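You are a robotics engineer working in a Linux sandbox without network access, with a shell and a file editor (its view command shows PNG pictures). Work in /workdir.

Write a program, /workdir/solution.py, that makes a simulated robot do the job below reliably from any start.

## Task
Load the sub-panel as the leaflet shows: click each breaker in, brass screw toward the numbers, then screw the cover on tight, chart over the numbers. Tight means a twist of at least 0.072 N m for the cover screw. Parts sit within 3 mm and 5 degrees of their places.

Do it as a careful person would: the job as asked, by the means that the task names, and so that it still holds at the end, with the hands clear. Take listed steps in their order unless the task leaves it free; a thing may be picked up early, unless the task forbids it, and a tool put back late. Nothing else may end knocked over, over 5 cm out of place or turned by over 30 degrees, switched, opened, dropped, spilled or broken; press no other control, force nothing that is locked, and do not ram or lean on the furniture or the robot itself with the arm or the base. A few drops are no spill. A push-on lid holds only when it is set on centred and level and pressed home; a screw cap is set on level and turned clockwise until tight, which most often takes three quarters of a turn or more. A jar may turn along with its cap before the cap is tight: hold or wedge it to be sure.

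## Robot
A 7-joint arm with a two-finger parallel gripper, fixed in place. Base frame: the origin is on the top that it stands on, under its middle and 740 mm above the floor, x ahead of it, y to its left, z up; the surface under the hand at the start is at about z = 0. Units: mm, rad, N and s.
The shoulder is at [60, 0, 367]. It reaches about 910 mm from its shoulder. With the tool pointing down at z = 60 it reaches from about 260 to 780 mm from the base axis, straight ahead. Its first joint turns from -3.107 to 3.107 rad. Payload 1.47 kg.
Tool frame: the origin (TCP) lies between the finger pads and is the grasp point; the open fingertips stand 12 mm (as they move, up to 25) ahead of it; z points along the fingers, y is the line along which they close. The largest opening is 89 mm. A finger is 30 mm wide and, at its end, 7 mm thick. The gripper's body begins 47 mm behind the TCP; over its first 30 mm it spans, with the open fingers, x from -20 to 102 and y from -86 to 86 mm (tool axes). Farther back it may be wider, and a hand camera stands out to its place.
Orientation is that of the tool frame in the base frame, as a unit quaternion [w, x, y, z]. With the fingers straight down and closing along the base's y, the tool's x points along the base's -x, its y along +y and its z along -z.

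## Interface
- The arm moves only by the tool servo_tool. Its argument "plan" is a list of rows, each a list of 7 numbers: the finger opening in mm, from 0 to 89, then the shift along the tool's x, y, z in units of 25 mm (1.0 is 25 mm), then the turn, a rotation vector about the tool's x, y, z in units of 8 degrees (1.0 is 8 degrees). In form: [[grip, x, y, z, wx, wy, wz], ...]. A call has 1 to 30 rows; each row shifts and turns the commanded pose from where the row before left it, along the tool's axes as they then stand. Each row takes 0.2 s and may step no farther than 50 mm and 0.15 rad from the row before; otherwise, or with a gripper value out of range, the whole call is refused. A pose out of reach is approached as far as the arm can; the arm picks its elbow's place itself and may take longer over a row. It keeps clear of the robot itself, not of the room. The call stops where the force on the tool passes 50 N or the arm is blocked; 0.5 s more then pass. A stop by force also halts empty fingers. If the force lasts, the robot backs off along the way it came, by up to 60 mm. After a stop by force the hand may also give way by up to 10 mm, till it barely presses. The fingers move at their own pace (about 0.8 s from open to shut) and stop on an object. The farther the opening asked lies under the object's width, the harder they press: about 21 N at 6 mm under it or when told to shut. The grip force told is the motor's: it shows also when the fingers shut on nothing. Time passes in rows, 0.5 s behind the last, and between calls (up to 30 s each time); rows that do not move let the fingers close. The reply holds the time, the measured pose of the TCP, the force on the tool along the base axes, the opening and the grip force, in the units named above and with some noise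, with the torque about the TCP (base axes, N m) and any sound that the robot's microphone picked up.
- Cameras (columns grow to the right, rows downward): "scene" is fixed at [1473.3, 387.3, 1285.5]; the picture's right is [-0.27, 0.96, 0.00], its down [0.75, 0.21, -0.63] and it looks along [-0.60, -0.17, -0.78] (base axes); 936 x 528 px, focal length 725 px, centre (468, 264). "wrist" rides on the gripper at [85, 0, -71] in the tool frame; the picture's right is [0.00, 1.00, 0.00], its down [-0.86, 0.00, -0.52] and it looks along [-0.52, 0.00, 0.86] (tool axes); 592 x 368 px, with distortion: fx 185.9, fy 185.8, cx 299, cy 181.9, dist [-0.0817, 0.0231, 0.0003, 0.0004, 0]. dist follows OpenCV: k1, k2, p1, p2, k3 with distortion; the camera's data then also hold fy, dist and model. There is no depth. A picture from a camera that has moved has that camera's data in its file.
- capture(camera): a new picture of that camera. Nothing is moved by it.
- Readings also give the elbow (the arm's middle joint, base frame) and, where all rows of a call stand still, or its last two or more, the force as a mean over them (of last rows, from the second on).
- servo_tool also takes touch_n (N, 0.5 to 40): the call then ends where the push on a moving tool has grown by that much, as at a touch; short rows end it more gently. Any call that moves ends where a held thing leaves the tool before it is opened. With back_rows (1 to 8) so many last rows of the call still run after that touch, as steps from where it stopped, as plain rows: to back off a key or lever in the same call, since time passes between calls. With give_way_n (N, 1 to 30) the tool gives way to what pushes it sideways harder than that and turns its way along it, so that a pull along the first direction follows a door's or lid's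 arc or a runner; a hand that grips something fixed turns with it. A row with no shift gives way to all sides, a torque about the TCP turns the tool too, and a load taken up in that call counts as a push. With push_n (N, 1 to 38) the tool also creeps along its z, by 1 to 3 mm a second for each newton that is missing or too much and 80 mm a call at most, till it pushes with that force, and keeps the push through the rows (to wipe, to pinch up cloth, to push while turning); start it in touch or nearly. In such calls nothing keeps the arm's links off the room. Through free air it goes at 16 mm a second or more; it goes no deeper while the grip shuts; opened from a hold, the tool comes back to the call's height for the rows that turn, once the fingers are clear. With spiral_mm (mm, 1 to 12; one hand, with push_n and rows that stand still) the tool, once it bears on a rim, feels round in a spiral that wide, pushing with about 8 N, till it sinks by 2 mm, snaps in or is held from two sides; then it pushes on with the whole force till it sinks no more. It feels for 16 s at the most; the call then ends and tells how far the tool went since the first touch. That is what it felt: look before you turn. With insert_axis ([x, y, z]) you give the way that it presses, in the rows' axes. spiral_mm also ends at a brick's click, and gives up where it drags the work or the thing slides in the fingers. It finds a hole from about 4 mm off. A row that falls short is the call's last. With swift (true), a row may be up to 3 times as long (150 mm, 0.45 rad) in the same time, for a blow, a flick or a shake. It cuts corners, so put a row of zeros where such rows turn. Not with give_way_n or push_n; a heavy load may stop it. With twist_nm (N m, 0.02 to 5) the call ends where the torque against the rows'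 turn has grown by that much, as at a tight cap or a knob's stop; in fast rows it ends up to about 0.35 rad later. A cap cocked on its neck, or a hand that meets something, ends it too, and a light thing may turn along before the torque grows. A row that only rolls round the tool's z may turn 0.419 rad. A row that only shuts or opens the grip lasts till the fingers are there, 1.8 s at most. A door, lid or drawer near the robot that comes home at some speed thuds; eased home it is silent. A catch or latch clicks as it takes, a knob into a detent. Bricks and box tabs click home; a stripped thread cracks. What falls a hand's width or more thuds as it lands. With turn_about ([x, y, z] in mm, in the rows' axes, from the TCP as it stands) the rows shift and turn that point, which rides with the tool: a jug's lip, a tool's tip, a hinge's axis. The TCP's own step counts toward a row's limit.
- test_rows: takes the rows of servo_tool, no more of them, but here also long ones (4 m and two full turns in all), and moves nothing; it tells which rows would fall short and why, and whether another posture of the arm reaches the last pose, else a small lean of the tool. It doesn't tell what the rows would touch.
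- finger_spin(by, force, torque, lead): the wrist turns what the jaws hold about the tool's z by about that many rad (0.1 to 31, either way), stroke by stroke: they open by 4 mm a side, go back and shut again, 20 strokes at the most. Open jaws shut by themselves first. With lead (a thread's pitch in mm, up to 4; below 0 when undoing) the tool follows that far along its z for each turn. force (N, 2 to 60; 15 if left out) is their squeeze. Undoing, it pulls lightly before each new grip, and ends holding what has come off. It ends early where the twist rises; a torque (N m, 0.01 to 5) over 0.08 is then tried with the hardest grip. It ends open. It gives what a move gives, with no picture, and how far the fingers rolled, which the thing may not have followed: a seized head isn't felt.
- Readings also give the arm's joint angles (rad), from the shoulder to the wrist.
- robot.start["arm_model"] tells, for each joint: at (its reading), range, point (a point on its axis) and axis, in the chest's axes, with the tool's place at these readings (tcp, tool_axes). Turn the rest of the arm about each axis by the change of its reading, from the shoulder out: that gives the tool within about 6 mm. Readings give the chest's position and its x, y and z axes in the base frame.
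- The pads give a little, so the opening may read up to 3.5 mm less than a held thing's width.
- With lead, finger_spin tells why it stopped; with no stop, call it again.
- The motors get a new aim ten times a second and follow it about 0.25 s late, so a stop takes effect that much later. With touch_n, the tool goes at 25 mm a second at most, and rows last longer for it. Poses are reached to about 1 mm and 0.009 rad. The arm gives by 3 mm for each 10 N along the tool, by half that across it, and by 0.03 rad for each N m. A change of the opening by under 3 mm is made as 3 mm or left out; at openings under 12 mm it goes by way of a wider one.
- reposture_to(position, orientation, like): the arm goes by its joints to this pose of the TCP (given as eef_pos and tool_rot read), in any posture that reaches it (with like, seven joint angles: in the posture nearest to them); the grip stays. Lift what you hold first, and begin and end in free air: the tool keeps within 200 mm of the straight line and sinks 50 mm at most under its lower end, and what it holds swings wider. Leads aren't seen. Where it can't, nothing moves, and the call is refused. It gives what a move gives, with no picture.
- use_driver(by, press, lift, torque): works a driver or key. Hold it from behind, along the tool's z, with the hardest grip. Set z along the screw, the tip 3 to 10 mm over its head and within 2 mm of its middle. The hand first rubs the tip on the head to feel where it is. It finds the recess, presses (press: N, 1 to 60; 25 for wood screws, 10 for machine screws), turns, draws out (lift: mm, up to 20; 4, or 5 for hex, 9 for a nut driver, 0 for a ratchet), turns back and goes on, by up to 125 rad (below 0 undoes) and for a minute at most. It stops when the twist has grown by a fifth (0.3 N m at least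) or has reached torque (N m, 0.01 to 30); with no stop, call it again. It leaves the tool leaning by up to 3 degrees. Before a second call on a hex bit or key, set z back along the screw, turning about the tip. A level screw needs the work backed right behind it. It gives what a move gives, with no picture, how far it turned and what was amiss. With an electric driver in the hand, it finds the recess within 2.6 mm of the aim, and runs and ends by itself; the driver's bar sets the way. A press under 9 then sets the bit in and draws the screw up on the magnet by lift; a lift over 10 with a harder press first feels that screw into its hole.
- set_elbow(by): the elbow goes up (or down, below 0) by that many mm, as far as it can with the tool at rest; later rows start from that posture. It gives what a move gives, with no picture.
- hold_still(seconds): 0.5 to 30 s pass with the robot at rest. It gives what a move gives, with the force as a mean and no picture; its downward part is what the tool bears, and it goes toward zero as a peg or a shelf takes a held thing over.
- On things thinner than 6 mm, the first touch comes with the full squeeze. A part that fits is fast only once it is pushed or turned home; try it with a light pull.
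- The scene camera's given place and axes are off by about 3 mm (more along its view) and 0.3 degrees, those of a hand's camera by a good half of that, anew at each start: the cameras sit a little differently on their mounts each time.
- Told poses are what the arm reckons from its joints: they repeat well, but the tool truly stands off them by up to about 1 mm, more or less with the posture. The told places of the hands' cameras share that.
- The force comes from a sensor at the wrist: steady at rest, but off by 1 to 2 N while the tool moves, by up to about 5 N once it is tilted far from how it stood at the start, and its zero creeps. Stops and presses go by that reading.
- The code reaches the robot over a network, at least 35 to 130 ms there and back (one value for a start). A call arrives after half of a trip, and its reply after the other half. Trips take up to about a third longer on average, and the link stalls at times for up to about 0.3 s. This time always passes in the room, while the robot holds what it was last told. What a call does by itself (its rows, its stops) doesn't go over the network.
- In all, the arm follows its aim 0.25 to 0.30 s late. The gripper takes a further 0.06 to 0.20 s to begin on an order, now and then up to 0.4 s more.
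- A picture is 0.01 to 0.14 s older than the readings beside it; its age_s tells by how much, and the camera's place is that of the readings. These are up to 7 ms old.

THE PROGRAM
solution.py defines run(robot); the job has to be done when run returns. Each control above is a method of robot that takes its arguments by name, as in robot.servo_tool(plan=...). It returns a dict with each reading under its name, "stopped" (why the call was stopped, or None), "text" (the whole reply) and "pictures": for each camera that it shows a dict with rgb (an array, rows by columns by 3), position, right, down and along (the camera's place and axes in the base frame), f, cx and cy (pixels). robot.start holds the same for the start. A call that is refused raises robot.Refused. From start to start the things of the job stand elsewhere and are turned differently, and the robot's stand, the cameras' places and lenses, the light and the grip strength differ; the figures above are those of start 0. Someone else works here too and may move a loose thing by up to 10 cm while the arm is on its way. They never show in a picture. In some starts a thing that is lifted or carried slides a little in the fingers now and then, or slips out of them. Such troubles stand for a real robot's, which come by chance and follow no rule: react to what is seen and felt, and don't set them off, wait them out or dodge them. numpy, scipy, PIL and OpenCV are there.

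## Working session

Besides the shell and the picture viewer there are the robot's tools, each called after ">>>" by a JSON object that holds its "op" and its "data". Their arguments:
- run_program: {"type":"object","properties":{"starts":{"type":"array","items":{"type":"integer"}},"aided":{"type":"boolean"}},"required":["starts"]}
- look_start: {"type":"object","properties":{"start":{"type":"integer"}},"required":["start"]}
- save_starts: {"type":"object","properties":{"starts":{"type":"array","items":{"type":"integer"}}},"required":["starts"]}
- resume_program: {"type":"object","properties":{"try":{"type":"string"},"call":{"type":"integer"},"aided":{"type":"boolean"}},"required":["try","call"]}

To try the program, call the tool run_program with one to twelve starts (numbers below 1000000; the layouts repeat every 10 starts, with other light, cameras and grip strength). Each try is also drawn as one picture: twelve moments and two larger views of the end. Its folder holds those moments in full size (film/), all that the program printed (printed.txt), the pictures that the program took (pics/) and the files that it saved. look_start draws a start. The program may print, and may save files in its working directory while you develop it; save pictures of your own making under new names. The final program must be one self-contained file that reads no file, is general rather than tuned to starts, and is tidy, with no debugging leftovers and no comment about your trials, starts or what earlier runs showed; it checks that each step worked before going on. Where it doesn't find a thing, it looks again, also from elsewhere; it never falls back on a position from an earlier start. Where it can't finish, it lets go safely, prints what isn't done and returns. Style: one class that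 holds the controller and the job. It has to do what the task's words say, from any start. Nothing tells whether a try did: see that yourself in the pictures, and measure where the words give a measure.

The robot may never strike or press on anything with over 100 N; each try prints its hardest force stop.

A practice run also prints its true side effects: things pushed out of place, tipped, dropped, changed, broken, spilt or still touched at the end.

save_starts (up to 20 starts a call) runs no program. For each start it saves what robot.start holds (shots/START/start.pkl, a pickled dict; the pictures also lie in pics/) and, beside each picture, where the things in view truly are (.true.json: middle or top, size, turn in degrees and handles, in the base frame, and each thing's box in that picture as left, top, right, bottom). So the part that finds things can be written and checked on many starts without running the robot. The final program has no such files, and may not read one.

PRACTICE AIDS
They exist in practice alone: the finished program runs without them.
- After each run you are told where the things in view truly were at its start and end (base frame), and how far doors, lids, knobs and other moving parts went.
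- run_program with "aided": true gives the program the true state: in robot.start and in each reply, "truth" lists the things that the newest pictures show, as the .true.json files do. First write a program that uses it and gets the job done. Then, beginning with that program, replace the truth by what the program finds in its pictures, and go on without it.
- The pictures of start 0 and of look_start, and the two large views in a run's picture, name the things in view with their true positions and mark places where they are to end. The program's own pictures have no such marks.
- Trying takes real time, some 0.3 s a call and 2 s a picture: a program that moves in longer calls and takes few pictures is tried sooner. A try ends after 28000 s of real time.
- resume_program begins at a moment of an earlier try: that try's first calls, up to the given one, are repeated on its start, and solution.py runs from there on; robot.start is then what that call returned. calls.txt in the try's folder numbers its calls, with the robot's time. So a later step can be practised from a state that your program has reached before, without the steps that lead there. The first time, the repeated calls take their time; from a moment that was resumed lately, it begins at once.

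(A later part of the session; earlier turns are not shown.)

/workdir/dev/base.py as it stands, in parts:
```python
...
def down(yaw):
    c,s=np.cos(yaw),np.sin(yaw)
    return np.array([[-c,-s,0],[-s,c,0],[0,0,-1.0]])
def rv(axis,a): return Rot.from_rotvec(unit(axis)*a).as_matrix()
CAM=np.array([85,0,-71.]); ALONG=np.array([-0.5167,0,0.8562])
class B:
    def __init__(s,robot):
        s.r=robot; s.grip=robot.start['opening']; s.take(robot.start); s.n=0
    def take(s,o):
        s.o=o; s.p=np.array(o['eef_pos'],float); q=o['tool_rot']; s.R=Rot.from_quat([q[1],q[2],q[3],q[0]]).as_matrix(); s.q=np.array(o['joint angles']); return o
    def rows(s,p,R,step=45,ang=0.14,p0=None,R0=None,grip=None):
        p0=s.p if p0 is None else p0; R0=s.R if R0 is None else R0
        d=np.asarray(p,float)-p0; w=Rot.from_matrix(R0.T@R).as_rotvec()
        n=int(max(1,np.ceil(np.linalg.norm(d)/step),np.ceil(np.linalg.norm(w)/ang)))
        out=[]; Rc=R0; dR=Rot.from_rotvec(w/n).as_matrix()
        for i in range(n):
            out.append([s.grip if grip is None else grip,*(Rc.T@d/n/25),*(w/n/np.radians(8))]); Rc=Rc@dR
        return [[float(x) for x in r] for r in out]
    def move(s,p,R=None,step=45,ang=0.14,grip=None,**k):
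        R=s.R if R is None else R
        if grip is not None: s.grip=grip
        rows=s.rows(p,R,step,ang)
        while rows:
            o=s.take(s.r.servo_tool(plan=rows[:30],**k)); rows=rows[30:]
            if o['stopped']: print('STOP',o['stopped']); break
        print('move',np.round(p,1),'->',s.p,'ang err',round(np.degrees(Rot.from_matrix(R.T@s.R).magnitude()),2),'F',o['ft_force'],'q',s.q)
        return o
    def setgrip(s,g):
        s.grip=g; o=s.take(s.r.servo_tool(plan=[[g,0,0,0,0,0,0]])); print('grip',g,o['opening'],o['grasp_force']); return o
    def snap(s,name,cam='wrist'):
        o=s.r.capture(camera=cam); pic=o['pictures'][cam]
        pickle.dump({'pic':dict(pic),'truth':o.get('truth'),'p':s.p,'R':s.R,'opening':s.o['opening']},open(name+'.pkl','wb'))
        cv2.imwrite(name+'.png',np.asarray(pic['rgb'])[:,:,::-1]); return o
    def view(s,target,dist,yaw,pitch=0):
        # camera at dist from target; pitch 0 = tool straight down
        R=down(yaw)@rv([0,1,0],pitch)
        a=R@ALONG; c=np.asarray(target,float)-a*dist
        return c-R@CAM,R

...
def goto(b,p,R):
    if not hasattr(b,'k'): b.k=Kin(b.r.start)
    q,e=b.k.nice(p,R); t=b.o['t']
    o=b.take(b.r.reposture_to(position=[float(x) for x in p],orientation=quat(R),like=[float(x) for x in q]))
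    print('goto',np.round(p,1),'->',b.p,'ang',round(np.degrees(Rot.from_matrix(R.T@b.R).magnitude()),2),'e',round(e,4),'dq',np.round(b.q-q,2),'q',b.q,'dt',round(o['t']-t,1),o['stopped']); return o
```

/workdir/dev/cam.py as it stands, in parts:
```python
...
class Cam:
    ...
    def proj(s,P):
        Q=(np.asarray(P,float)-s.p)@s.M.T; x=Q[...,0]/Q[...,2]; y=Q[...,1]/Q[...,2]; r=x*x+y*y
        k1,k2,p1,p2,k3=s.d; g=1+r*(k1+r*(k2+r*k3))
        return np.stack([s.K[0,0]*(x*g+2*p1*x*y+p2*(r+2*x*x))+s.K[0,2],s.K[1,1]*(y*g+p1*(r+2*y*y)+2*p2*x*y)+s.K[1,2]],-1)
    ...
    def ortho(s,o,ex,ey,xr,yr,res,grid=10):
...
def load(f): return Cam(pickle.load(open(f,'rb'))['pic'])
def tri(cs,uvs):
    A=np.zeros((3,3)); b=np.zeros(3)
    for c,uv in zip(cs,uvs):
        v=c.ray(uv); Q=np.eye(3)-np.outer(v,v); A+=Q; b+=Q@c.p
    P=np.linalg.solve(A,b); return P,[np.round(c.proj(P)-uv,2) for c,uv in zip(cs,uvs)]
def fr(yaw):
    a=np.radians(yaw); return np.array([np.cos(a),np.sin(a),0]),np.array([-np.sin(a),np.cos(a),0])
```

```bash
cd /workdir; head -52 runs/005_start0/printed.txt | cut -c1-220; grep TOUCH runs/005_start0/printed.txt; python3 - <<'EOF'
import cv2,numpy as np,glob,pickle,sys
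sys.path.insert(0,'dev')
from cam import *
ims=[]
for n in ['g0','g1','g2','g3','g3_45','g3_0']:
    try: d=pickle.load(open(f'runs/005_start0/{n}.pkl','rb'))
    except: continue
    c=Cam(d['pic']); u,v=c.proj(d['p']-d['R'][:,2]*70).astype(int)
    im=cv2.copyMakeBorder(c.rgb[:,:,::-1],200,200,200,200,0)[v+200-100:v+200+100,u+200-100:u+200+100]
    ims.append(cv2.resize(im,None,fx=3,fy=3,interpolation=cv2.INTER_CUBIC))
while len(ims)<6: ims.append(ims[0]*0)
cv2.imwrite('v/a.png',np.vstack([np.hstack(ims[:3]),np.hstack(ims[3:])]))
EOF
```

```text
goto [ 450 -100  300] -> [450.2 -99.1 299.6] ang 0.4 e 0.0 dq [ 0.   -0.    0.    0.   -0.   -0.    0.01] q [-0.25  -0.192  0.003  2.328 -0.005  1.005  1.325] dt 1.8 None
t: 1.8
eef_pos: [450.2, -99.1, 299.6]
tool_rot: [0.003, 0.708, -0.706, 0.001]
ft_force: [0.3, -0.3, 0.1]
torque: [0.05, 0.05, 0.0]
opening: 89.0
grasp_force: 0.0
joint angles: [-0.25, -0.192, 0.003, 2.328, -0.005, 1.005, 1.325]
elbow: [56.0, 1.0, 665.0]
chest position: [-0.1, -0.0, 367.0]
chest axes: [[1.0, 0.0001, 0.0], [-0.0001, 1.0, 0.0], [0.0, 0.0, 1.0]]
[-0.18694379 -0.05357025  0.36997543]
zero [450.2 -99.6 299.8] [-0.001, -0.706, 0.708, -0.001] 2.6
zero [450.2 -99.6 299.8] [-0.001, -0.706, 0.708, -0.001] 3.4
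zero [450.2 -99.6 299.8] [-0.001, -0.706, 0.708, -0.001] 4.2
move [ 450 -100  300] -> [450.2 -99.6 299.8] ang err 0.23 F [0.0, -0.3, 0.2] q [-0.251 -0.192  0.003  2.328 -0.003  1.005  1.325]
move [ 450 -100  300] -> [ 450.1 -100.7  300.4] ang err 0.54 F [-0.1, -0.1, 0.5] q [-2.530e-01 -1.880e-01 -2.000e-03  2.321e+00  5.000e-03  1.012e+00
  1.306e+00]
move [ 450 -100  300] -> [450.  -99.9 299.6] ang err 0.23 F [-0.2, -0.4, 0.4] q [-0.251 -0.192  0.003  2.328 -0.003  1.004  1.325]
move [ 450 -100  300] -> [449.7 -99.8 300.5] ang err 0.23 F [0.0, -0.3, 0.1] q [-0.251 -0.194  0.003  2.327 -0.003  1.007  1.325]
step 0.2 [-0.00056577 -0.0999992   0.0999992 ]
step 0.2 [ 0.79942783 -0.20226227  0.00226227]
step 0.2 [ 2.82884300e-04 -4.00119236e-07 -9.99995999e-02]
step 0.5 [0. 0. 0.]
step 0.5 [ 1.50253396  0.69575313 -0.19575313]
step -0.2 [-0.10056497 -0.09971632  0.09971632]
step -0.2 [0. 0. 0.]
step -0.5 [-1.09885966  0.50311013  0.09688987]
step -1 [-1.20281924 -0.89660139  0.09660139]
step 1 [ 1.40253476  0.79603602 -0.09603602]
still [ 449.  -101.   300.4] [-0.001, -0.706, 0.708, -0.001] [0.1, -0.2, -0.2] [0.03, 0.02, -0.01]
still [ 449.  -101.   300.4] [-0.001, -0.706, 0.708, -0.001] [0.1, -0.2, -0.2] [0.03, 0.02, 0.0]
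still [ 449.  -101.   300.4] [-0.001, -0.706, 0.708, -0.001] [-0.1, -0.3, -0.1] [0.04, -0.01, -0.01]
goto [650 150 330] -> [650.2 149.5 329.6] ang 0.18 e 0.0 dq [ 0.01 -0.   -0.01  0.    0.01 -0.   -0.  ] q [ 0.255  0.482 -0.01   1.386  0.007  1.272  1.555] dt 2.6 None
goto [650 150 330] -> [649.8 150.3 329.4] ang 0.13 e 0.0 dq [-0.02 -0.    0.02 -0.   -0.01 -0.    0.01] q [ 0.232  0.483  0.021  1.382 -0.009  1.276 -0.007] dt 3.3 None
grip 45 44.8 0.0
grip 0 0.0 17.0
grip 89 89.0 0.1
goto [650 150 330] -> [649.6 150.3 330.5] ang 0.15 e 0.0005 dq [ 0.05 -0.01 -0.05  0.01  0.05 -0.01 -0.04] q [ 0.113  0.192 -0.052  2.108 -1.433 -0.159  2.882] dt 4.0 None
goto [650 150 330] -> [650.1 150.1 330.1] ang 0.05 e 0.0 dq [-0.03 -0.    0.03  0.   -0.02 -0.01  0.02] q [ 0.398  0.192  0.03   2.093  1.503 -0.131 -1.4  ] dt 5.8 None
grip 45 44.8 0.2
grip 0 0.0 15.6
grip 89 89.0 0.1
goto [560 330 200] -> [560.5 330.1 199.6] ang 0.21 e 0.0 dq [-0.01  0.    0.02 -0.   -0.01 -0.    0.01] q [ 0.571  0.565  0.016  1.639 -0.014  0.937 -1.761] dt 2.5 None
grip 89 89.0 0.1
move [560 330  40] -> [558.9 330.2  40.3] ang err 0.35 F [-0.3, 0.0, -0.1] q [ 0.557  0.866  0.033  1.641 -0.045  0.637 -1.747]
STOP stopped in row 16: the force on the tool changed by as much as was asked; the commanded pose now lies on the row's line, as far along as the tool got
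move [560 330   5] -> [559.2 330.2  12.2] ang err 0.16 F [0.2, -0.2, 0.5] q [ 0.553  0.934  0.035  1.614 -0.052  0.595 -1.744]
TOUCH 89 89.0 [559.2 330.2  12.2] [0.2, -0.2, 0.5]
t: 52.0
eef_pos: [559.2, 330.2, 12.2]
TOUCH 89 89.0 [559.2 330.2  12.2] [0.2, -0.2, 0.5]
TOUCH 75 74.9 [560.3 330.2  17.2] [-0.3, 0.0, 0.4]
TOUCH 60 60.2 [560.4 330.6  21.3] [-0.5, 0.2, 0.7]
TOUCH 45 44.8 [560.3 330.4  23.8] [-0.4, -0.3, 0.5]
TOUCH 30 30.1 [559.9 330.   24.9] [-0.4, -0.3, 0.4]
TOUCH 20 19.8 [560.1 331.   25.3] [-0.4, -0.1, 0.7]
TOUCH 9 8.0 [559.8 330.2  25. ] [-0.1, -0.2, 0.8]
TOUCH 0 0.0 [559.4 330.1  24.1] [-0.3, -0.4, 0.7]
```

View /workdir/v/a.png

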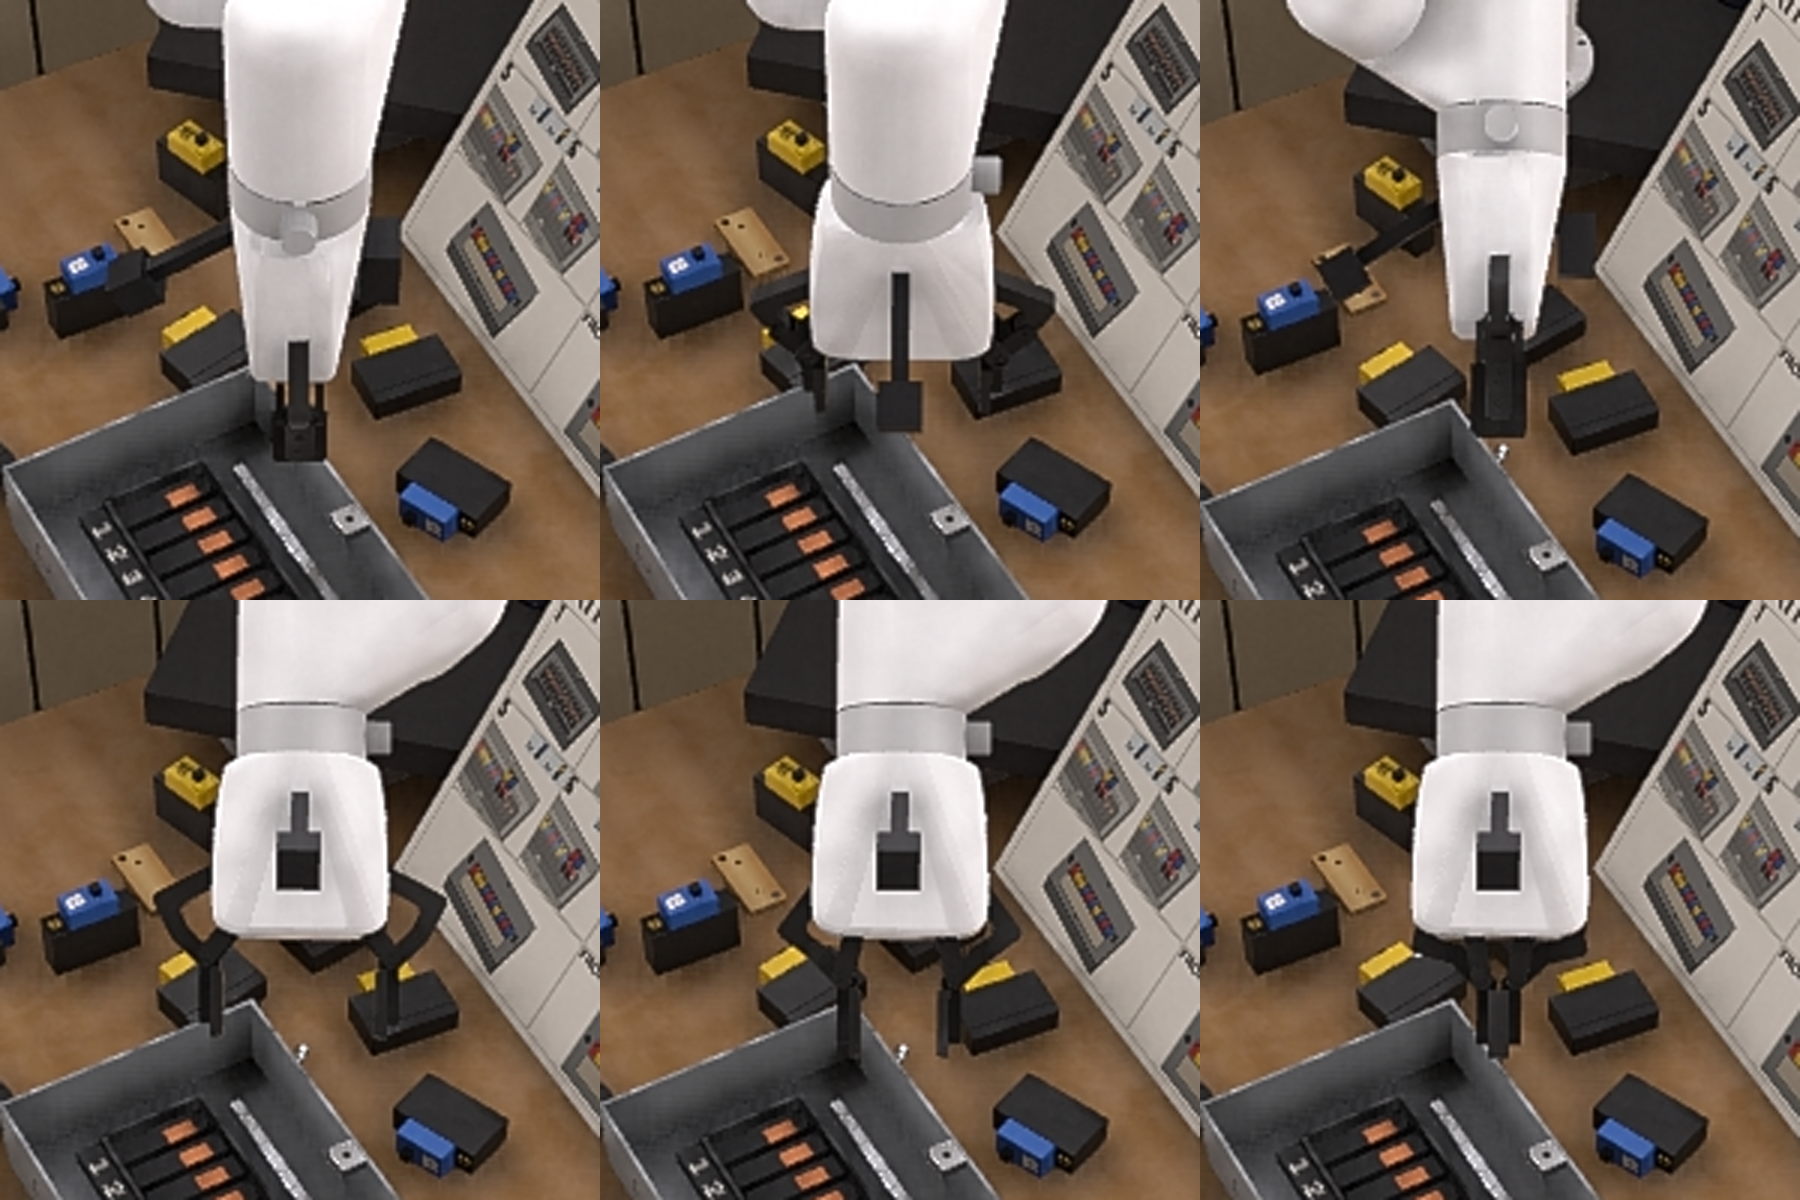

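```bash
cd /workdir; python3 - <<'EOF'
import sys; sys.path.insert(0,'dev')
from cam import *
d='runs/004_start0/'
ex,ey=fr(119)
a=load(d+'cov0.pkl').ortho([741,437,18],ex,ey,(-180,180),(-120,120),0.4)
b=load(d+'cov0.pkl').ortho([741,437,42],ex,ey,(-180,180),(-120,120),0.4)
ex,ey=fr(44)
c=load(d+'brk0.pkl').ortho([294,-316,25],ex,ey,(-45,45),(-45,45),0.2)
c2=load(d+'brk2.pkl').ortho([343,-111,64],*fr(43),(-45,45),(-45,45),0.2)
c3=load(d+'brk2.pkl').ortho([343,-111,47],*fr(43),(-45,45),(-45,45),0.2)
c4=load(d+'scr1.pkl').ortho([436,-345,4],*fr(0),(-22.5,22.5),(-22.5,22.5),0.1,5)
cv2.imwrite('v/a.png',np.vstack([np.hstack([a,b]),np.hstack([c,c2,c3,c4])]))
# block holes
cs=[load(d+n+'.pkl') for n in ('brk2','blk0','pan2','pan0')]
for uv in ([(375,771-589),(1393-947,882-589),(70,670-589),(114,80)],[(432,769-589),(1453-947,880-589),(123,679-589),(159,88)]):
    print(tri(cs,np.array(uv)/1.6-0.19))
EOF
```

```text
(array([ 240.03345658, -106.66464598,   12.47010122]), [array([-0.27,  0.15]), array([0.03, 0.89]), array([1.88, 0.17]), array([-1.21, -0.9 ])])
(array([268.64845478, -78.8222739 ,  15.83885401]), [array([-0.83, -0.71]), array([0.29, 1.47]), array([2.17, 0.03]), array([-0.97, -0.4 ])])
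```

View /workdir/v/a.png

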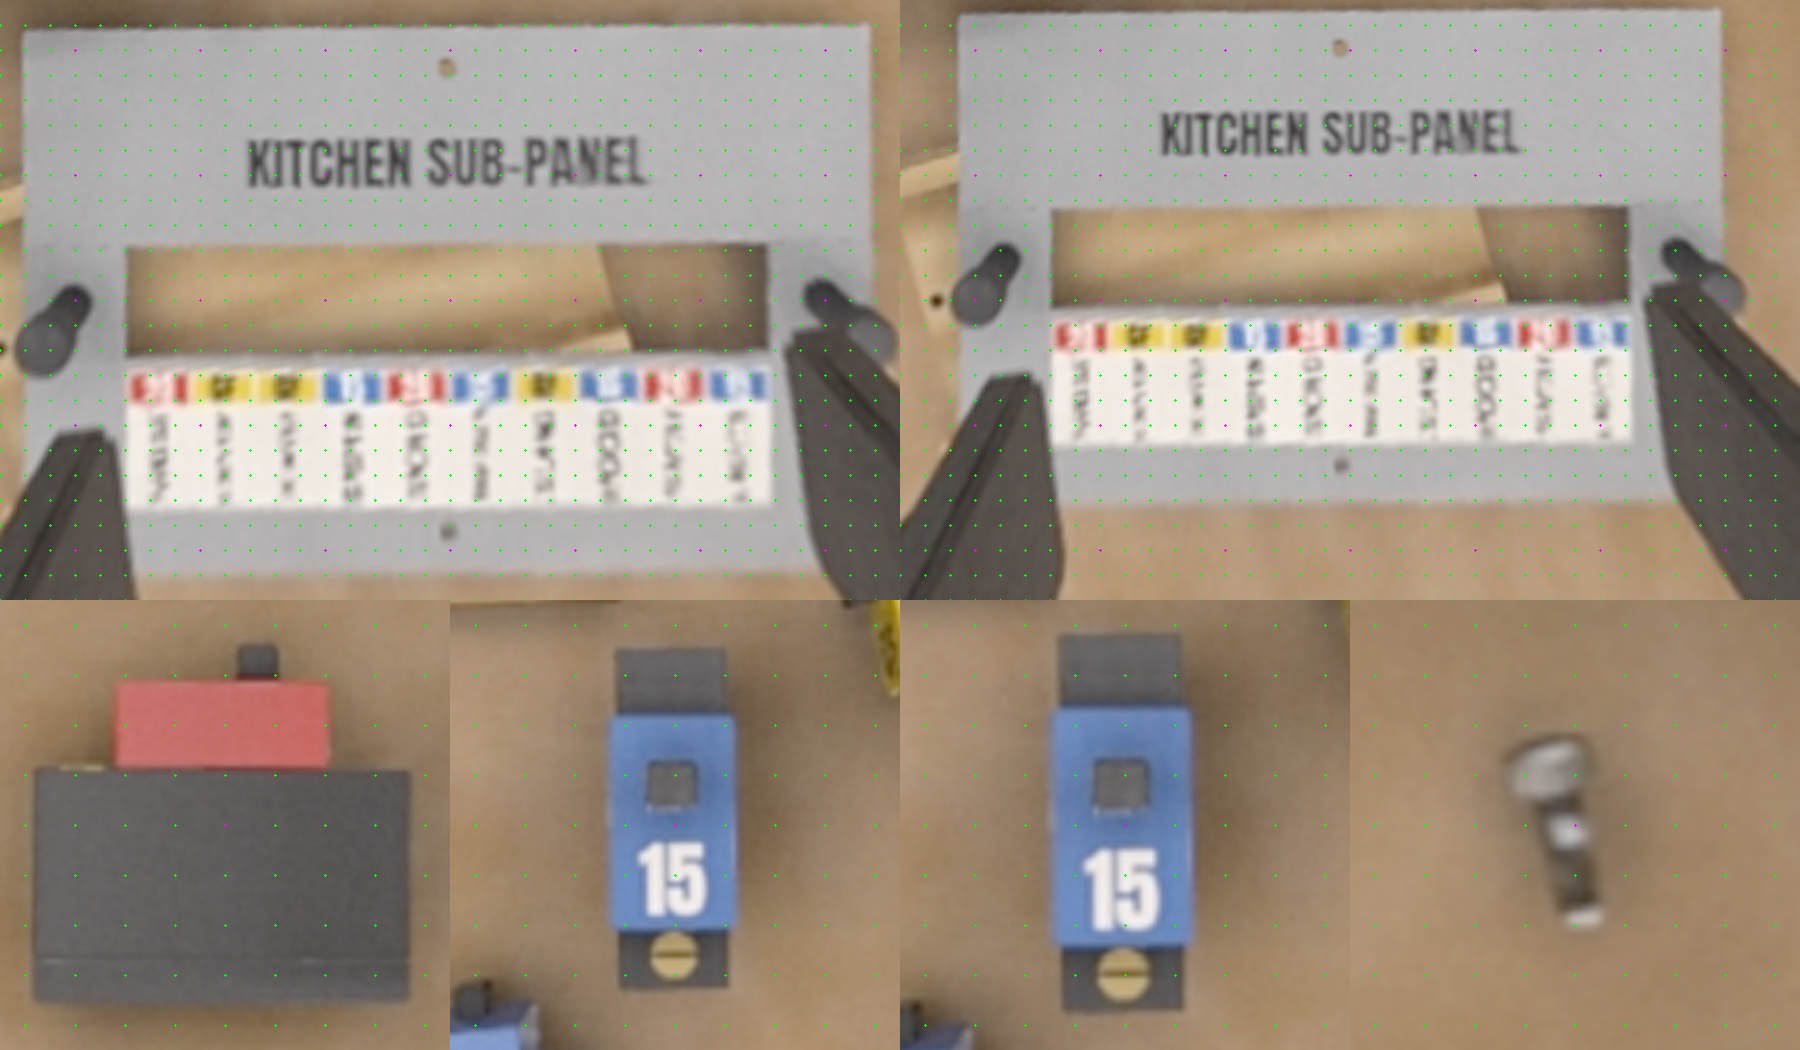

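```bash
cd /workdir; python3 - <<'EOF'
s=open('dev/base.py').read()
s=s.replace("""s.take(robot.start); s.n=0""","""s.take(robot.start); s.n=0; s.cp=s.p.copy(); s.cR=s.R.copy()""")
s=s.replace("p0=s.p if p0 is None else p0; R0=s.R if R0 is None else R0","p0=s.cp if p0 is None else p0; R0=s.cR if R0 is None else R0")
s=s.replace("        R=s.R if R is None else R\n","        R=s.cR if R is None else R\n")
s=s.replace("""        print('move',np.round(p,1),'->',s.p,'ang err',round(np.degrees(Rot.from_matrix(R.T@s.R).magnitude()),2),'F',o['ft_force'],'q',s.q)""",
"""        s.cp=np.array(p,float); s.cR=R
        if o['stopped'] or 'push_n' in k or 'give_way_n' in k or np.linalg.norm(s.p-p)>8: s.cp=s.p.copy(); s.cR=s.R.copy()
        print('move',np.round(p,1),'->',s.p,'ang',round(np.degrees(Rot.from_matrix(R.T@s.R).magnitude()),2),'F',o['ft_force'],'T',o['torque'],'o',o['opening'],o['grasp_force'],extra(o))""")
s=s.replace("if o['stopped']: print('STOP',o['stopped']); break","if o['stopped']: print('STOP',o['stopped'][:150]); break")
s=s.replace("    print('goto'","    b.cp=np.array(p,float); b.cR=R\n    print('goto'")
s=s.replace("class B:","""STD=('stopped','text','t','eef_pos','tool_rot','ft_force','torque','opening','grasp_force','joint angles','elbow',"joints allow a turn about the tool's z of",'chest position','chest axes','truth','pictures')
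def extra(o): return {k:v for k,v in o.items() if k not in STD} or ''
def tip(g): return float(np.interp(g,[0,8,20,30,45,60,75,89],[24.2,25,25.3,24.9,23.8,21.3,17.2,12.2]))
def tr(o,name): return [(t['centre'],t['yaw'],t['tilt']) for t in (o.get('truth') or []) if name in t['name']]
class B:
    def still(s,t=0.5):
        o=s.take(s.r.hold_still(seconds=t)); print('still F',o['ft_force'],'T',o['torque'],o['opening'],o['grasp_force'],extra(o)); return o""")
open('dev/base.py','w').write(s)
EOF
cat dev/base.py > solution.py; cat >> solution.py <<'EOF'
def run(robot):
    b=B(robot); r=np.radians
    k=np.array([756-149*np.cos(r(44)),476-149*np.sin(r(44)),18])
    for i,(yaw,h) in enumerate([(134,0.7),(224,0.7),(134,10)]):
        R=down(r(yaw))
        goto(b,[600,300,150],R); b.move(k+[0,0,70],R,grip=45); b.snap(f'k{i}')
        b.move(k+[0,0,25.2+h],step=10); b.still(1); b.setgrip(0); b.still(1)
        for dz in (5,15,40,80):
            b.move(k+[0,0,25.2+h+dz],step=5); b.still(1)
            if dz>=40: print(tr(b.snap(f'c{i}_{dz}','scene'),'l cover'))
        b.move(k+[0,0,25.2+h],step=5); b.setgrip(45); b.move(k+[0,0,100]); o=b.snap(f'e{i}','scene'); t=tr(o,'l cover')[0]; print(t)
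        k=np.array([t[0][0]-149*np.cos(r(t[1])),t[0][1]-149*np.sin(r(t[1])),18])
EOF
```

```text
(no output)
```

>>> {"op": "run_program", "data": {"starts": [4], "aided": true}}

```text
start 4: the program ran to its end; ended at 103 s after 63 calls; force stops 0; side effects: none; picture: runs/006_start4/film.png
truly, at the start (base frame, mm): grey sub-panel middle [573.0, 119.0, 33.0], turned 44.0 degrees; sub-panel cover middle [756.0, 476.0, 29.0], turned 44.0 degrees; twenty amp breaker middle [357.0, -172.0, 12.0], turned -21.0 degrees; ground fault breaker middle [260.0, 35.0, 12.0], turned -55.0 degrees; ground fault breaker middle [213.0, -181.0, 12.0], turned 135.0 degrees; fifteen amp breaker middle [545.0, -181.0, 12.0], turned 171.0 degrees; twenty amp breaker middle [465.0, -92.0, 12.0], turned -134.0 degrees; fifteen amp breaker middle [437.0, -143.0, 37.0], turned 43.0 degrees; ground fault breaker middle [472.0, 278.0, 12.0], turned 179.0 degrees; fifteen amp breaker middle [380.0, -20.0, 12.0], turned -93.0 degrees; twenty amp breaker middle [256.0, -293.0, 12.0], turned 67.0 degrees; fifteen amp breaker middle [295.0, -83.0, 12.0], turned -115.0 degrees; cover screw middle [320.0, -161.0, 4.0], turned 163.0 degrees; cover screw middle [323.0, 156.0, 4.0], turned -24.0 degrees; leaflet middle [347.0, 430.0, 133.0], turned 50.0 degrees
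truly, at the end (base frame, mm): grey sub-panel middle [573.0, 119.0, 33.0], turned 44.0 degrees; sub-panel cover middle [759.0, 477.0, 29.0], turned 44.0 degrees; twenty amp breaker middle [357.0, -172.0, 12.0], turned -21.0 degrees; ground fault breaker middle [260.0, 35.0, 12.0], turned -55.0 degrees; ground fault breaker middle [213.0, -181.0, 12.0], turned 135.0 degrees; fifteen amp breaker middle [545.0, -181.0, 12.0], turned 171.0 degrees; twenty amp breaker middle [465.0, -92.0, 12.0], turned -134.0 degrees; fifteen amp breaker middle [437.0, -143.0, 37.0], turned 43.0 degrees; ground fault breaker middle [472.0, 278.0, 12.0], turned 179.0 degrees; fifteen amp breaker middle [380.0, -20.0, 12.0], turned -93.0 degrees; twenty amp breaker middle [256.0, -293.0, 12.0], turned 67.0 degrees; fifteen amp breaker middle [295.0, -83.0, 12.0], turned -115.0 degrees; cover screw middle [323.0, 156.0, 4.0], turned -24.0 degrees; leaflet middle [347.0, 430.0, 133.0], turned 50.0 degrees; cross screwdriver middle [699.0, 13.0, 15.0], turned 55.0 degrees

move [649.8 373.5  83.9] -> [649.7 373.   84.4] ang 0.26 F [-0.1, 0.0, -3.3] T [-0.23, 0.22, 0.04] o 21.7 23.6 
still F [-0.8, -0.6, -2.6] T [-0.03, 0.05, 0.04] 21.7 24.0 {'mean force': [-0.12, 0.13, -3.15]}
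[([755.0, 474.0, 42.0], 44.0, 10)]
move [649.8 373.5 123.9] -> [649.4 373.  124.1] ang 0.12 F [-0.4, 0.2, -3.2] T [-0.23, 0.18, 0.04] o 21.7 24.1 
still F [-0.2, 0.0, -2.6] T [-0.05, 0.03, -0.04] 21.7 23.6 {'mean force': [-0.18, 0.0, -2.88]}
[([751.0, 471.0, 62.0], 44.0, 17)]
move [649.8 373.5  43.9] -> [650.5 373.7  47.2] ang 0.42 F [-1.3, -1.4, 3.5] T [0.01, 0.05, 0.07] o 21.7 24.3 
grip 45 44.8 0.0
move [649.8 373.5 118. ] -> [650.  373.1 118.4] ang 0.12 F [0.3, -0.1, -0.2] T [0.0, 0.05, 0.01] o 44.8 0.0 
([758.0, 477.0, 29.0], 44.0, 0)
goto [600 300 150] -> [600.1 300.3 150.3] ang 0.19 e 0.0001 dq [ 0.01 -0.   -0.01  0.    0.   -0.   -0.  ] q [ 0.513  0.7   -0.007  1.569  0.003  0.871  1.309] dt 2.7 None
move [650.8 373.5  88. ] -> [651.1 373.7  88.8] ang 0.11 F [0.1, 0.1, 0.0] T [-0.02, 0.01, 0.0] o 44.8 0.0 
move [650.8 373.5  53.2] -> [650.5 373.3  53.4] ang 0.11 F [0.1, 0.0, 0.2] T [0.0, 0.03, 0.0] o 44.8 0.1 
still F [0.2, 0.1, 0.4] T [-0.02, 0.04, 0.0] 44.8 0.0 {'mean force': [0.18, 0.05, 0.49]}
grip 0 21.7 23.9
still F [0.0, -0.3, 2.5] T [-0.07, 0.09, -0.01] 21.7 23.6 {'mean force': [-0.51, -0.59, 2.45]}
move [650.8 373.5  58.2] -> [651.7 373.4  59.1] ang 0.15 F [-1.0, -0.1, -0.3] T [-0.07, 0.05, 0.14] o 21.7 24.1 
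still F [0.2, -0.7, 0.2] T [-0.05, 0.03, -0.03] 21.7 23.3 {'mean force': [-0.14, -0.83, 0.13]}
move [650.8 373.5  68.2] -> [651.7 373.6  68.6] ang 0.23 F [0.5, 1.5, -0.6] T [-0.05, 0.12, 0.11] o 21.7 23.9 
still F [0.0, 0.8, 0.0] T [0.08, 0.0, 0.11] 21.7 23.6 {'mean force': [0.27, 1.18, -0.15]}
move [650.8 373.5  93.2] -> [650.5 372.9  93.6] ang 0.23 F [0.1, 0.0, -3.2] T [-0.14, 0.18, 0.01] o 21.7 23.9 
still F [-0.2, -0.5, -2.9] T [-0.13, 0.17, 0.02] 21.7 24.3 {'mean force': [-0.17, -0.39, -2.99]}
[([754.0, 474.0, 42.0], 44.0, 10)]
move [650.8 373.5 133.2] -> [650.8 372.6 133. ] ang 0.11 F [0.2, 0.0, -3.0] T [-0.1, 0.16, 0.0] o 21.7 24.0 
still F [-0.5, -0.6, -1.7] T [0.07, -0.03, 0.02] 21.7 23.6 {'mean force': [0.06, -0.21, -2.47]}
[([751.0, 470.0, 62.0], 44.0, 17)]
move [650.8 373.5  53.2] -> [652.  374.5  57.5] ang 0.13 F [-0.7, 0.5, 5.3] T [0.04, -0.03, 0.0] o 22.0 24.2 
grip 45 45.1 0.0
move [650.8 373.5 118. ] -> [651.  372.9 117.6] ang 0.23 F [0.1, -0.1, 0.1] T [0.0, 0.04, 0.0] o 45.1 0.1 
([759.0, 477.0, 29.0], 44.0, 0)
```

```bash
cd /workdir; head -42 runs/006_start4/printed.txt | cut -c1-160 | grep -v "^move"; cat > dev/crop.py <<'EOF'
import cv2,numpy as np,glob,pickle,sys
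sys.path.insert(0,'dev')
from cam import *
d0,out,half,sc,cols=sys.argv[1],sys.argv[2],int(sys.argv[3]),float(sys.argv[4]),int(sys.argv[5]); ims=[]
for n in sys.argv[6:]:
  for f in sorted(glob.glob(f'{d0}/{n}.pkl')):
    d=pickle.load(open(f,'rb'))
    c=Cam(d['pic']); u,v=c.proj(d['p']+d['R'][:,2]*20).astype(int)
    im=cv2.copyMakeBorder(c.rgb[:,:,::-1],500,500,500,500,0)[v+500-half:v+500+half,u+500-half:u+500+half]
    im=cv2.resize(im,None,fx=sc,fy=sc,interpolation=cv2.INTER_CUBIC); im=(255*(im/255.)**0.7).astype(np.uint8)
    cv2.putText(im,f.split('/')[-1][:-4],(4,16),0,0.55,(0,255,0),1); ims.append(im)
while len(ims)%cols: ims.append(ims[0]*0)
cv2.imwrite(out,np.vstack([np.hstack(ims[i:i+cols]) for i in range(0,len(ims),cols)]))
EOF
python3 dev/crop.py runs/006_start4 v/a.png 90 2.5 3 k0 c0_80 c1_80
```

```text
goto [600 300 150] -> [600.1 300.1 149.9] ang 0.26 e 0.0001 dq [ 0.01 -0.   -0.01  0.    0.01 -0.01 -0.  ] q [ 0.515  0.7   -0.009  1.569  0.007  0.869  1.306] 
still F [0.0, 0.0, 0.2] T [0.0, 0.0, 0.0] 45.1 0.1 {'mean force': [-0.06, -0.02, 0.22]}
grip 0 21.7 24.1
still F [0.4, -0.2, 1.1] T [0.07, -0.1, 0.04] 21.7 24.1 {'mean force': [-0.51, -0.64, 1.96]}
still F [-1.2, -0.6, -0.8] T [-0.15, 0.12, 0.05] 21.7 23.8 {'mean force': [-1.28, -0.51, -0.96]}
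still F [-0.1, -0.1, -0.1] T [-0.01, -0.03, 0.01] 21.7 23.9 {'mean force': [-0.08, 0.1, -0.29]}
still F [-0.3, -0.3, -3.0] T [-0.13, 0.08, 0.03] 21.3 24.0 {'mean force': [-0.12, -0.18, -3.13]}
[([752.0, 473.0, 42.0], 44.0, 10)]
still F [0.2, 0.2, -4.4] T [-0.31, 0.33, -0.02] 23.1 24.2 {'mean force': [-0.05, 0.16, -4.27]}
[([749.0, 470.0, 62.0], 43.0, 17)]
grip 45 44.8 0.0
([757.0, 477.0, 29.0], 44.0, 0)
goto [600 300 150] -> [600.7 299.8 149.7] ang 0.12 e 0.0 dq [ 0.    0.   -0.01 -0.    0.01 -0.   -0.  ] q [ 0.511  0.703 -0.007  1.564  0.007  0.874 -0.265] dt 
still F [-0.2, 0.2, 0.3] T [-0.03, -0.03, 0.01] 44.8 0.1 {'mean force': [-0.05, 0.21, 0.24]}
grip 0 21.7 24.0
still F [-0.3, 0.5, 0.4] T [-0.08, -0.05, 0.11] 21.7 24.4 {'mean force': [-0.09, 0.47, 0.44]}
still F [-0.5, 0.0, 0.5] T [0.05, -0.01, 0.01] 21.7 24.0 {'mean force': [0.8, 0.97, -0.2]}
still F [-0.4, 0.1, -2.1] T [-0.27, 0.16, 0.03] 21.7 24.4 {'mean force': [-0.23, -0.02, -2.31]}
still F [-0.8, -0.6, -2.6] T [-0.03, 0.05, 0.04] 21.7 24.0 {'mean force': [-0.12, 0.13, -3.15]}
[([755.0, 474.0, 42.0], 44.0, 10)]
still F [-0.2, 0.0, -2.6] T [-0.05, 0.03, -0.04] 21.7 23.6 {'mean force': [-0.18, 0.0, -2.88]}
[([751.0, 471.0, 62.0], 44.0, 17)]
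grip 45 44.8 0.0
([758.0, 477.0, 29.0], 44.0, 0)
goto [600 300 150] -> [600.1 300.3 150.3] ang 0.19 e 0.0001 dq [ 0.01 -0.   -0.01  0.    0.   -0.   -0.  ] q [ 0.513  0.7   -0.007  1.569  0.003  0.871  1.309] 
```

View /workdir/v/a.png

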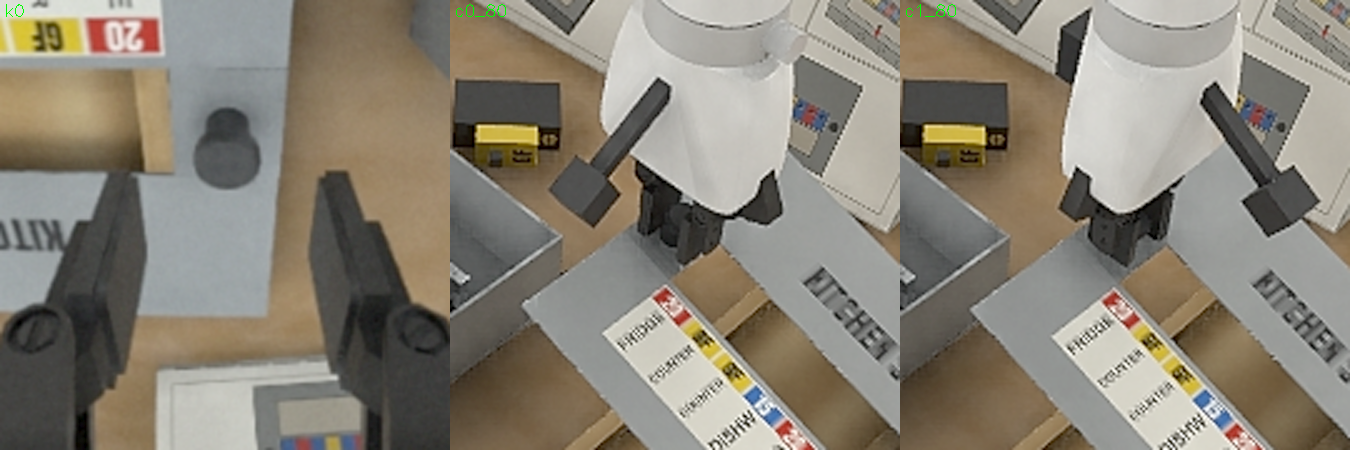

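```bash
cd /workdir; cat dev/base.py > solution.py; cat >> solution.py <<'EOF'
def fr(yaw):
    a=np.radians(yaw); return np.array([np.cos(a),np.sin(a),0]),np.array([-np.sin(a),np.cos(a),0])
Z=np.array([0,0,1.])
def run(robot):
    b=B(robot); r=np.radians
    if abs(robot.start['truth'][0]['centre'][1]-89)<3: brk(b,r)
    else: cov(b,r)
def brk(b,r):
    R=down(r(43+180)); c=np.array([343,-111,0.]); ex,ey=fr(43)
    goto(b,c+Z*160,R); b.snap('up0'); b.move(c+Z*110+ex*4,grip=58); b.snap('up1')
    b.move(c+ex*4+Z*(46.5+3+24),step=10); b.setgrip(0); b.still(); b.snap('up2')
    b.move(c+ex*4+Z*160); b.still(1); b.snap('up3')
    ex,ey=fr(45); s=np.array([604.6,88.8,0])+ex*(25.6*(3-4.5)+4); R=down(r(225))
    b.move(s+Z*160,R); b.snap('in0'); b.move(s+Z*115); b.snap('in1')
    b.move(s+Z*80,step=2,touch_n=3); b.snap('in2')
    o=b.move(b.cp,push_n=20,spiral_mm=3); print(o['text']); b.still(); b.snap('in3')
    b.move(b.cp+Z*3,step=1,touch_n=6); b.still()
    b.setgrip(58); b.move(b.cp+Z*50); print(tr(b.snap('in4'),'fifteen'))
    # stand a lying one up
    c=np.array([294,-316,0.]); u=np.array([-np.cos(r(46)),np.sin(r(46)),0]); a=r(45)
    t=c+u*(58.1-36.5)+Z*12.6; zt=-(u*np.sin(a)+Z*np.cos(a)); xt=-u*np.cos(a)+Z*np.sin(a); R=np.c_[xt,np.cross(zt,xt),zt]
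    p=t-zt*23.8
    b.move(b.cp+Z*80); goto(b,p+Z*130,R); b.move(p-zt*40); b.snap('l0'); b.move(p,step=10); b.setgrip(0); b.snap('l1'); b.move(p+Z*100); b.still(); b.snap('l2')
    Q=rv(np.cross(u,Z),np.pi/2); R2=Q@R; p2=c+Q@(p-(c-u*36.5+Z*12.5))
    b.move(p2+Z*50,R2); b.snap('l3'); b.snap('l3s','scene'); b.move(p2-Z*5,step=2,touch_n=3); b.setgrip(58); b.move(b.cp-R2[:,2]*40); print(tr(b.snap('l4'),'twenty'))
def cov(b,r):
    c=np.array([749,326,18.]); ex,ey=fr(-46); R=down(r(-46))
    goto(b,c-ey*100+Z*130,R); b.snap('c0')
    g=c-ey*65
    b.move(g+Z*60); b.snap('c1'); b.move(g+Z*20); b.snap('c2')
    b.move(g+Z*(12.2-8),step=2,touch_n=3); b.snap('c3'); b.setgrip(60); b.still()
    for dz in (10,30,80):
        b.move(g+Z*(4+dz),step=8); b.still(1); print(tr(b.snap(f'cs{dz}','scene'),'l cover'))
    b.snap('c4'); b.still(10); print(tr(b.snap(f'cs99','scene'),'l cover'))
    b.move(g+Z*120); ex,ey=fr(45); c=np.array([605,18,68.]); g=c-ey*65; R=down(r(45))
    b.move(g+Z*60,R,step=20,ang=0.1); b.still(); b.snap('c5'); print(tr(b.snap(f'cs100','scene'),'l cover'))
    b.move(g,step=2,touch_n=8); b.setgrip(89); b.move(b.cp+Z*60); b.snap('c6'); print(tr(b.snap(f'cs101','scene'),'l cover'))
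    # inner grip
    b.move(c+Z*60,grip=15); b.move(c+Z*(25-9),step=5,touch_n=5); b.setgrip(50); b.still(); b.snap('c7')
    for dz in (10,30):
        b.move(c+Z*(16+dz),step=8); b.still(1); print(tr(b.snap(f'ci{dz}','scene'),'l cover'))
    b.move(c+Z*16,step=4); b.setgrip(15); b.move(c+Z*100); b.snap('c8')
    for i,(d,yaw) in enumerate([(ey*93,135),(-ey*93,135),(ex*149,45),(-ex*149,45),(ex*128,135),(-ex*128,135)]):
        b.move(b.cp*[1,1,0]+Z*170,grip=89); p,R=b.view(c+d,150,r(yaw),r(10)); goto(b,p+Z*40,R); b.move(p); b.snap(f'h{i}')
EOF
```

```text
(no output)
```

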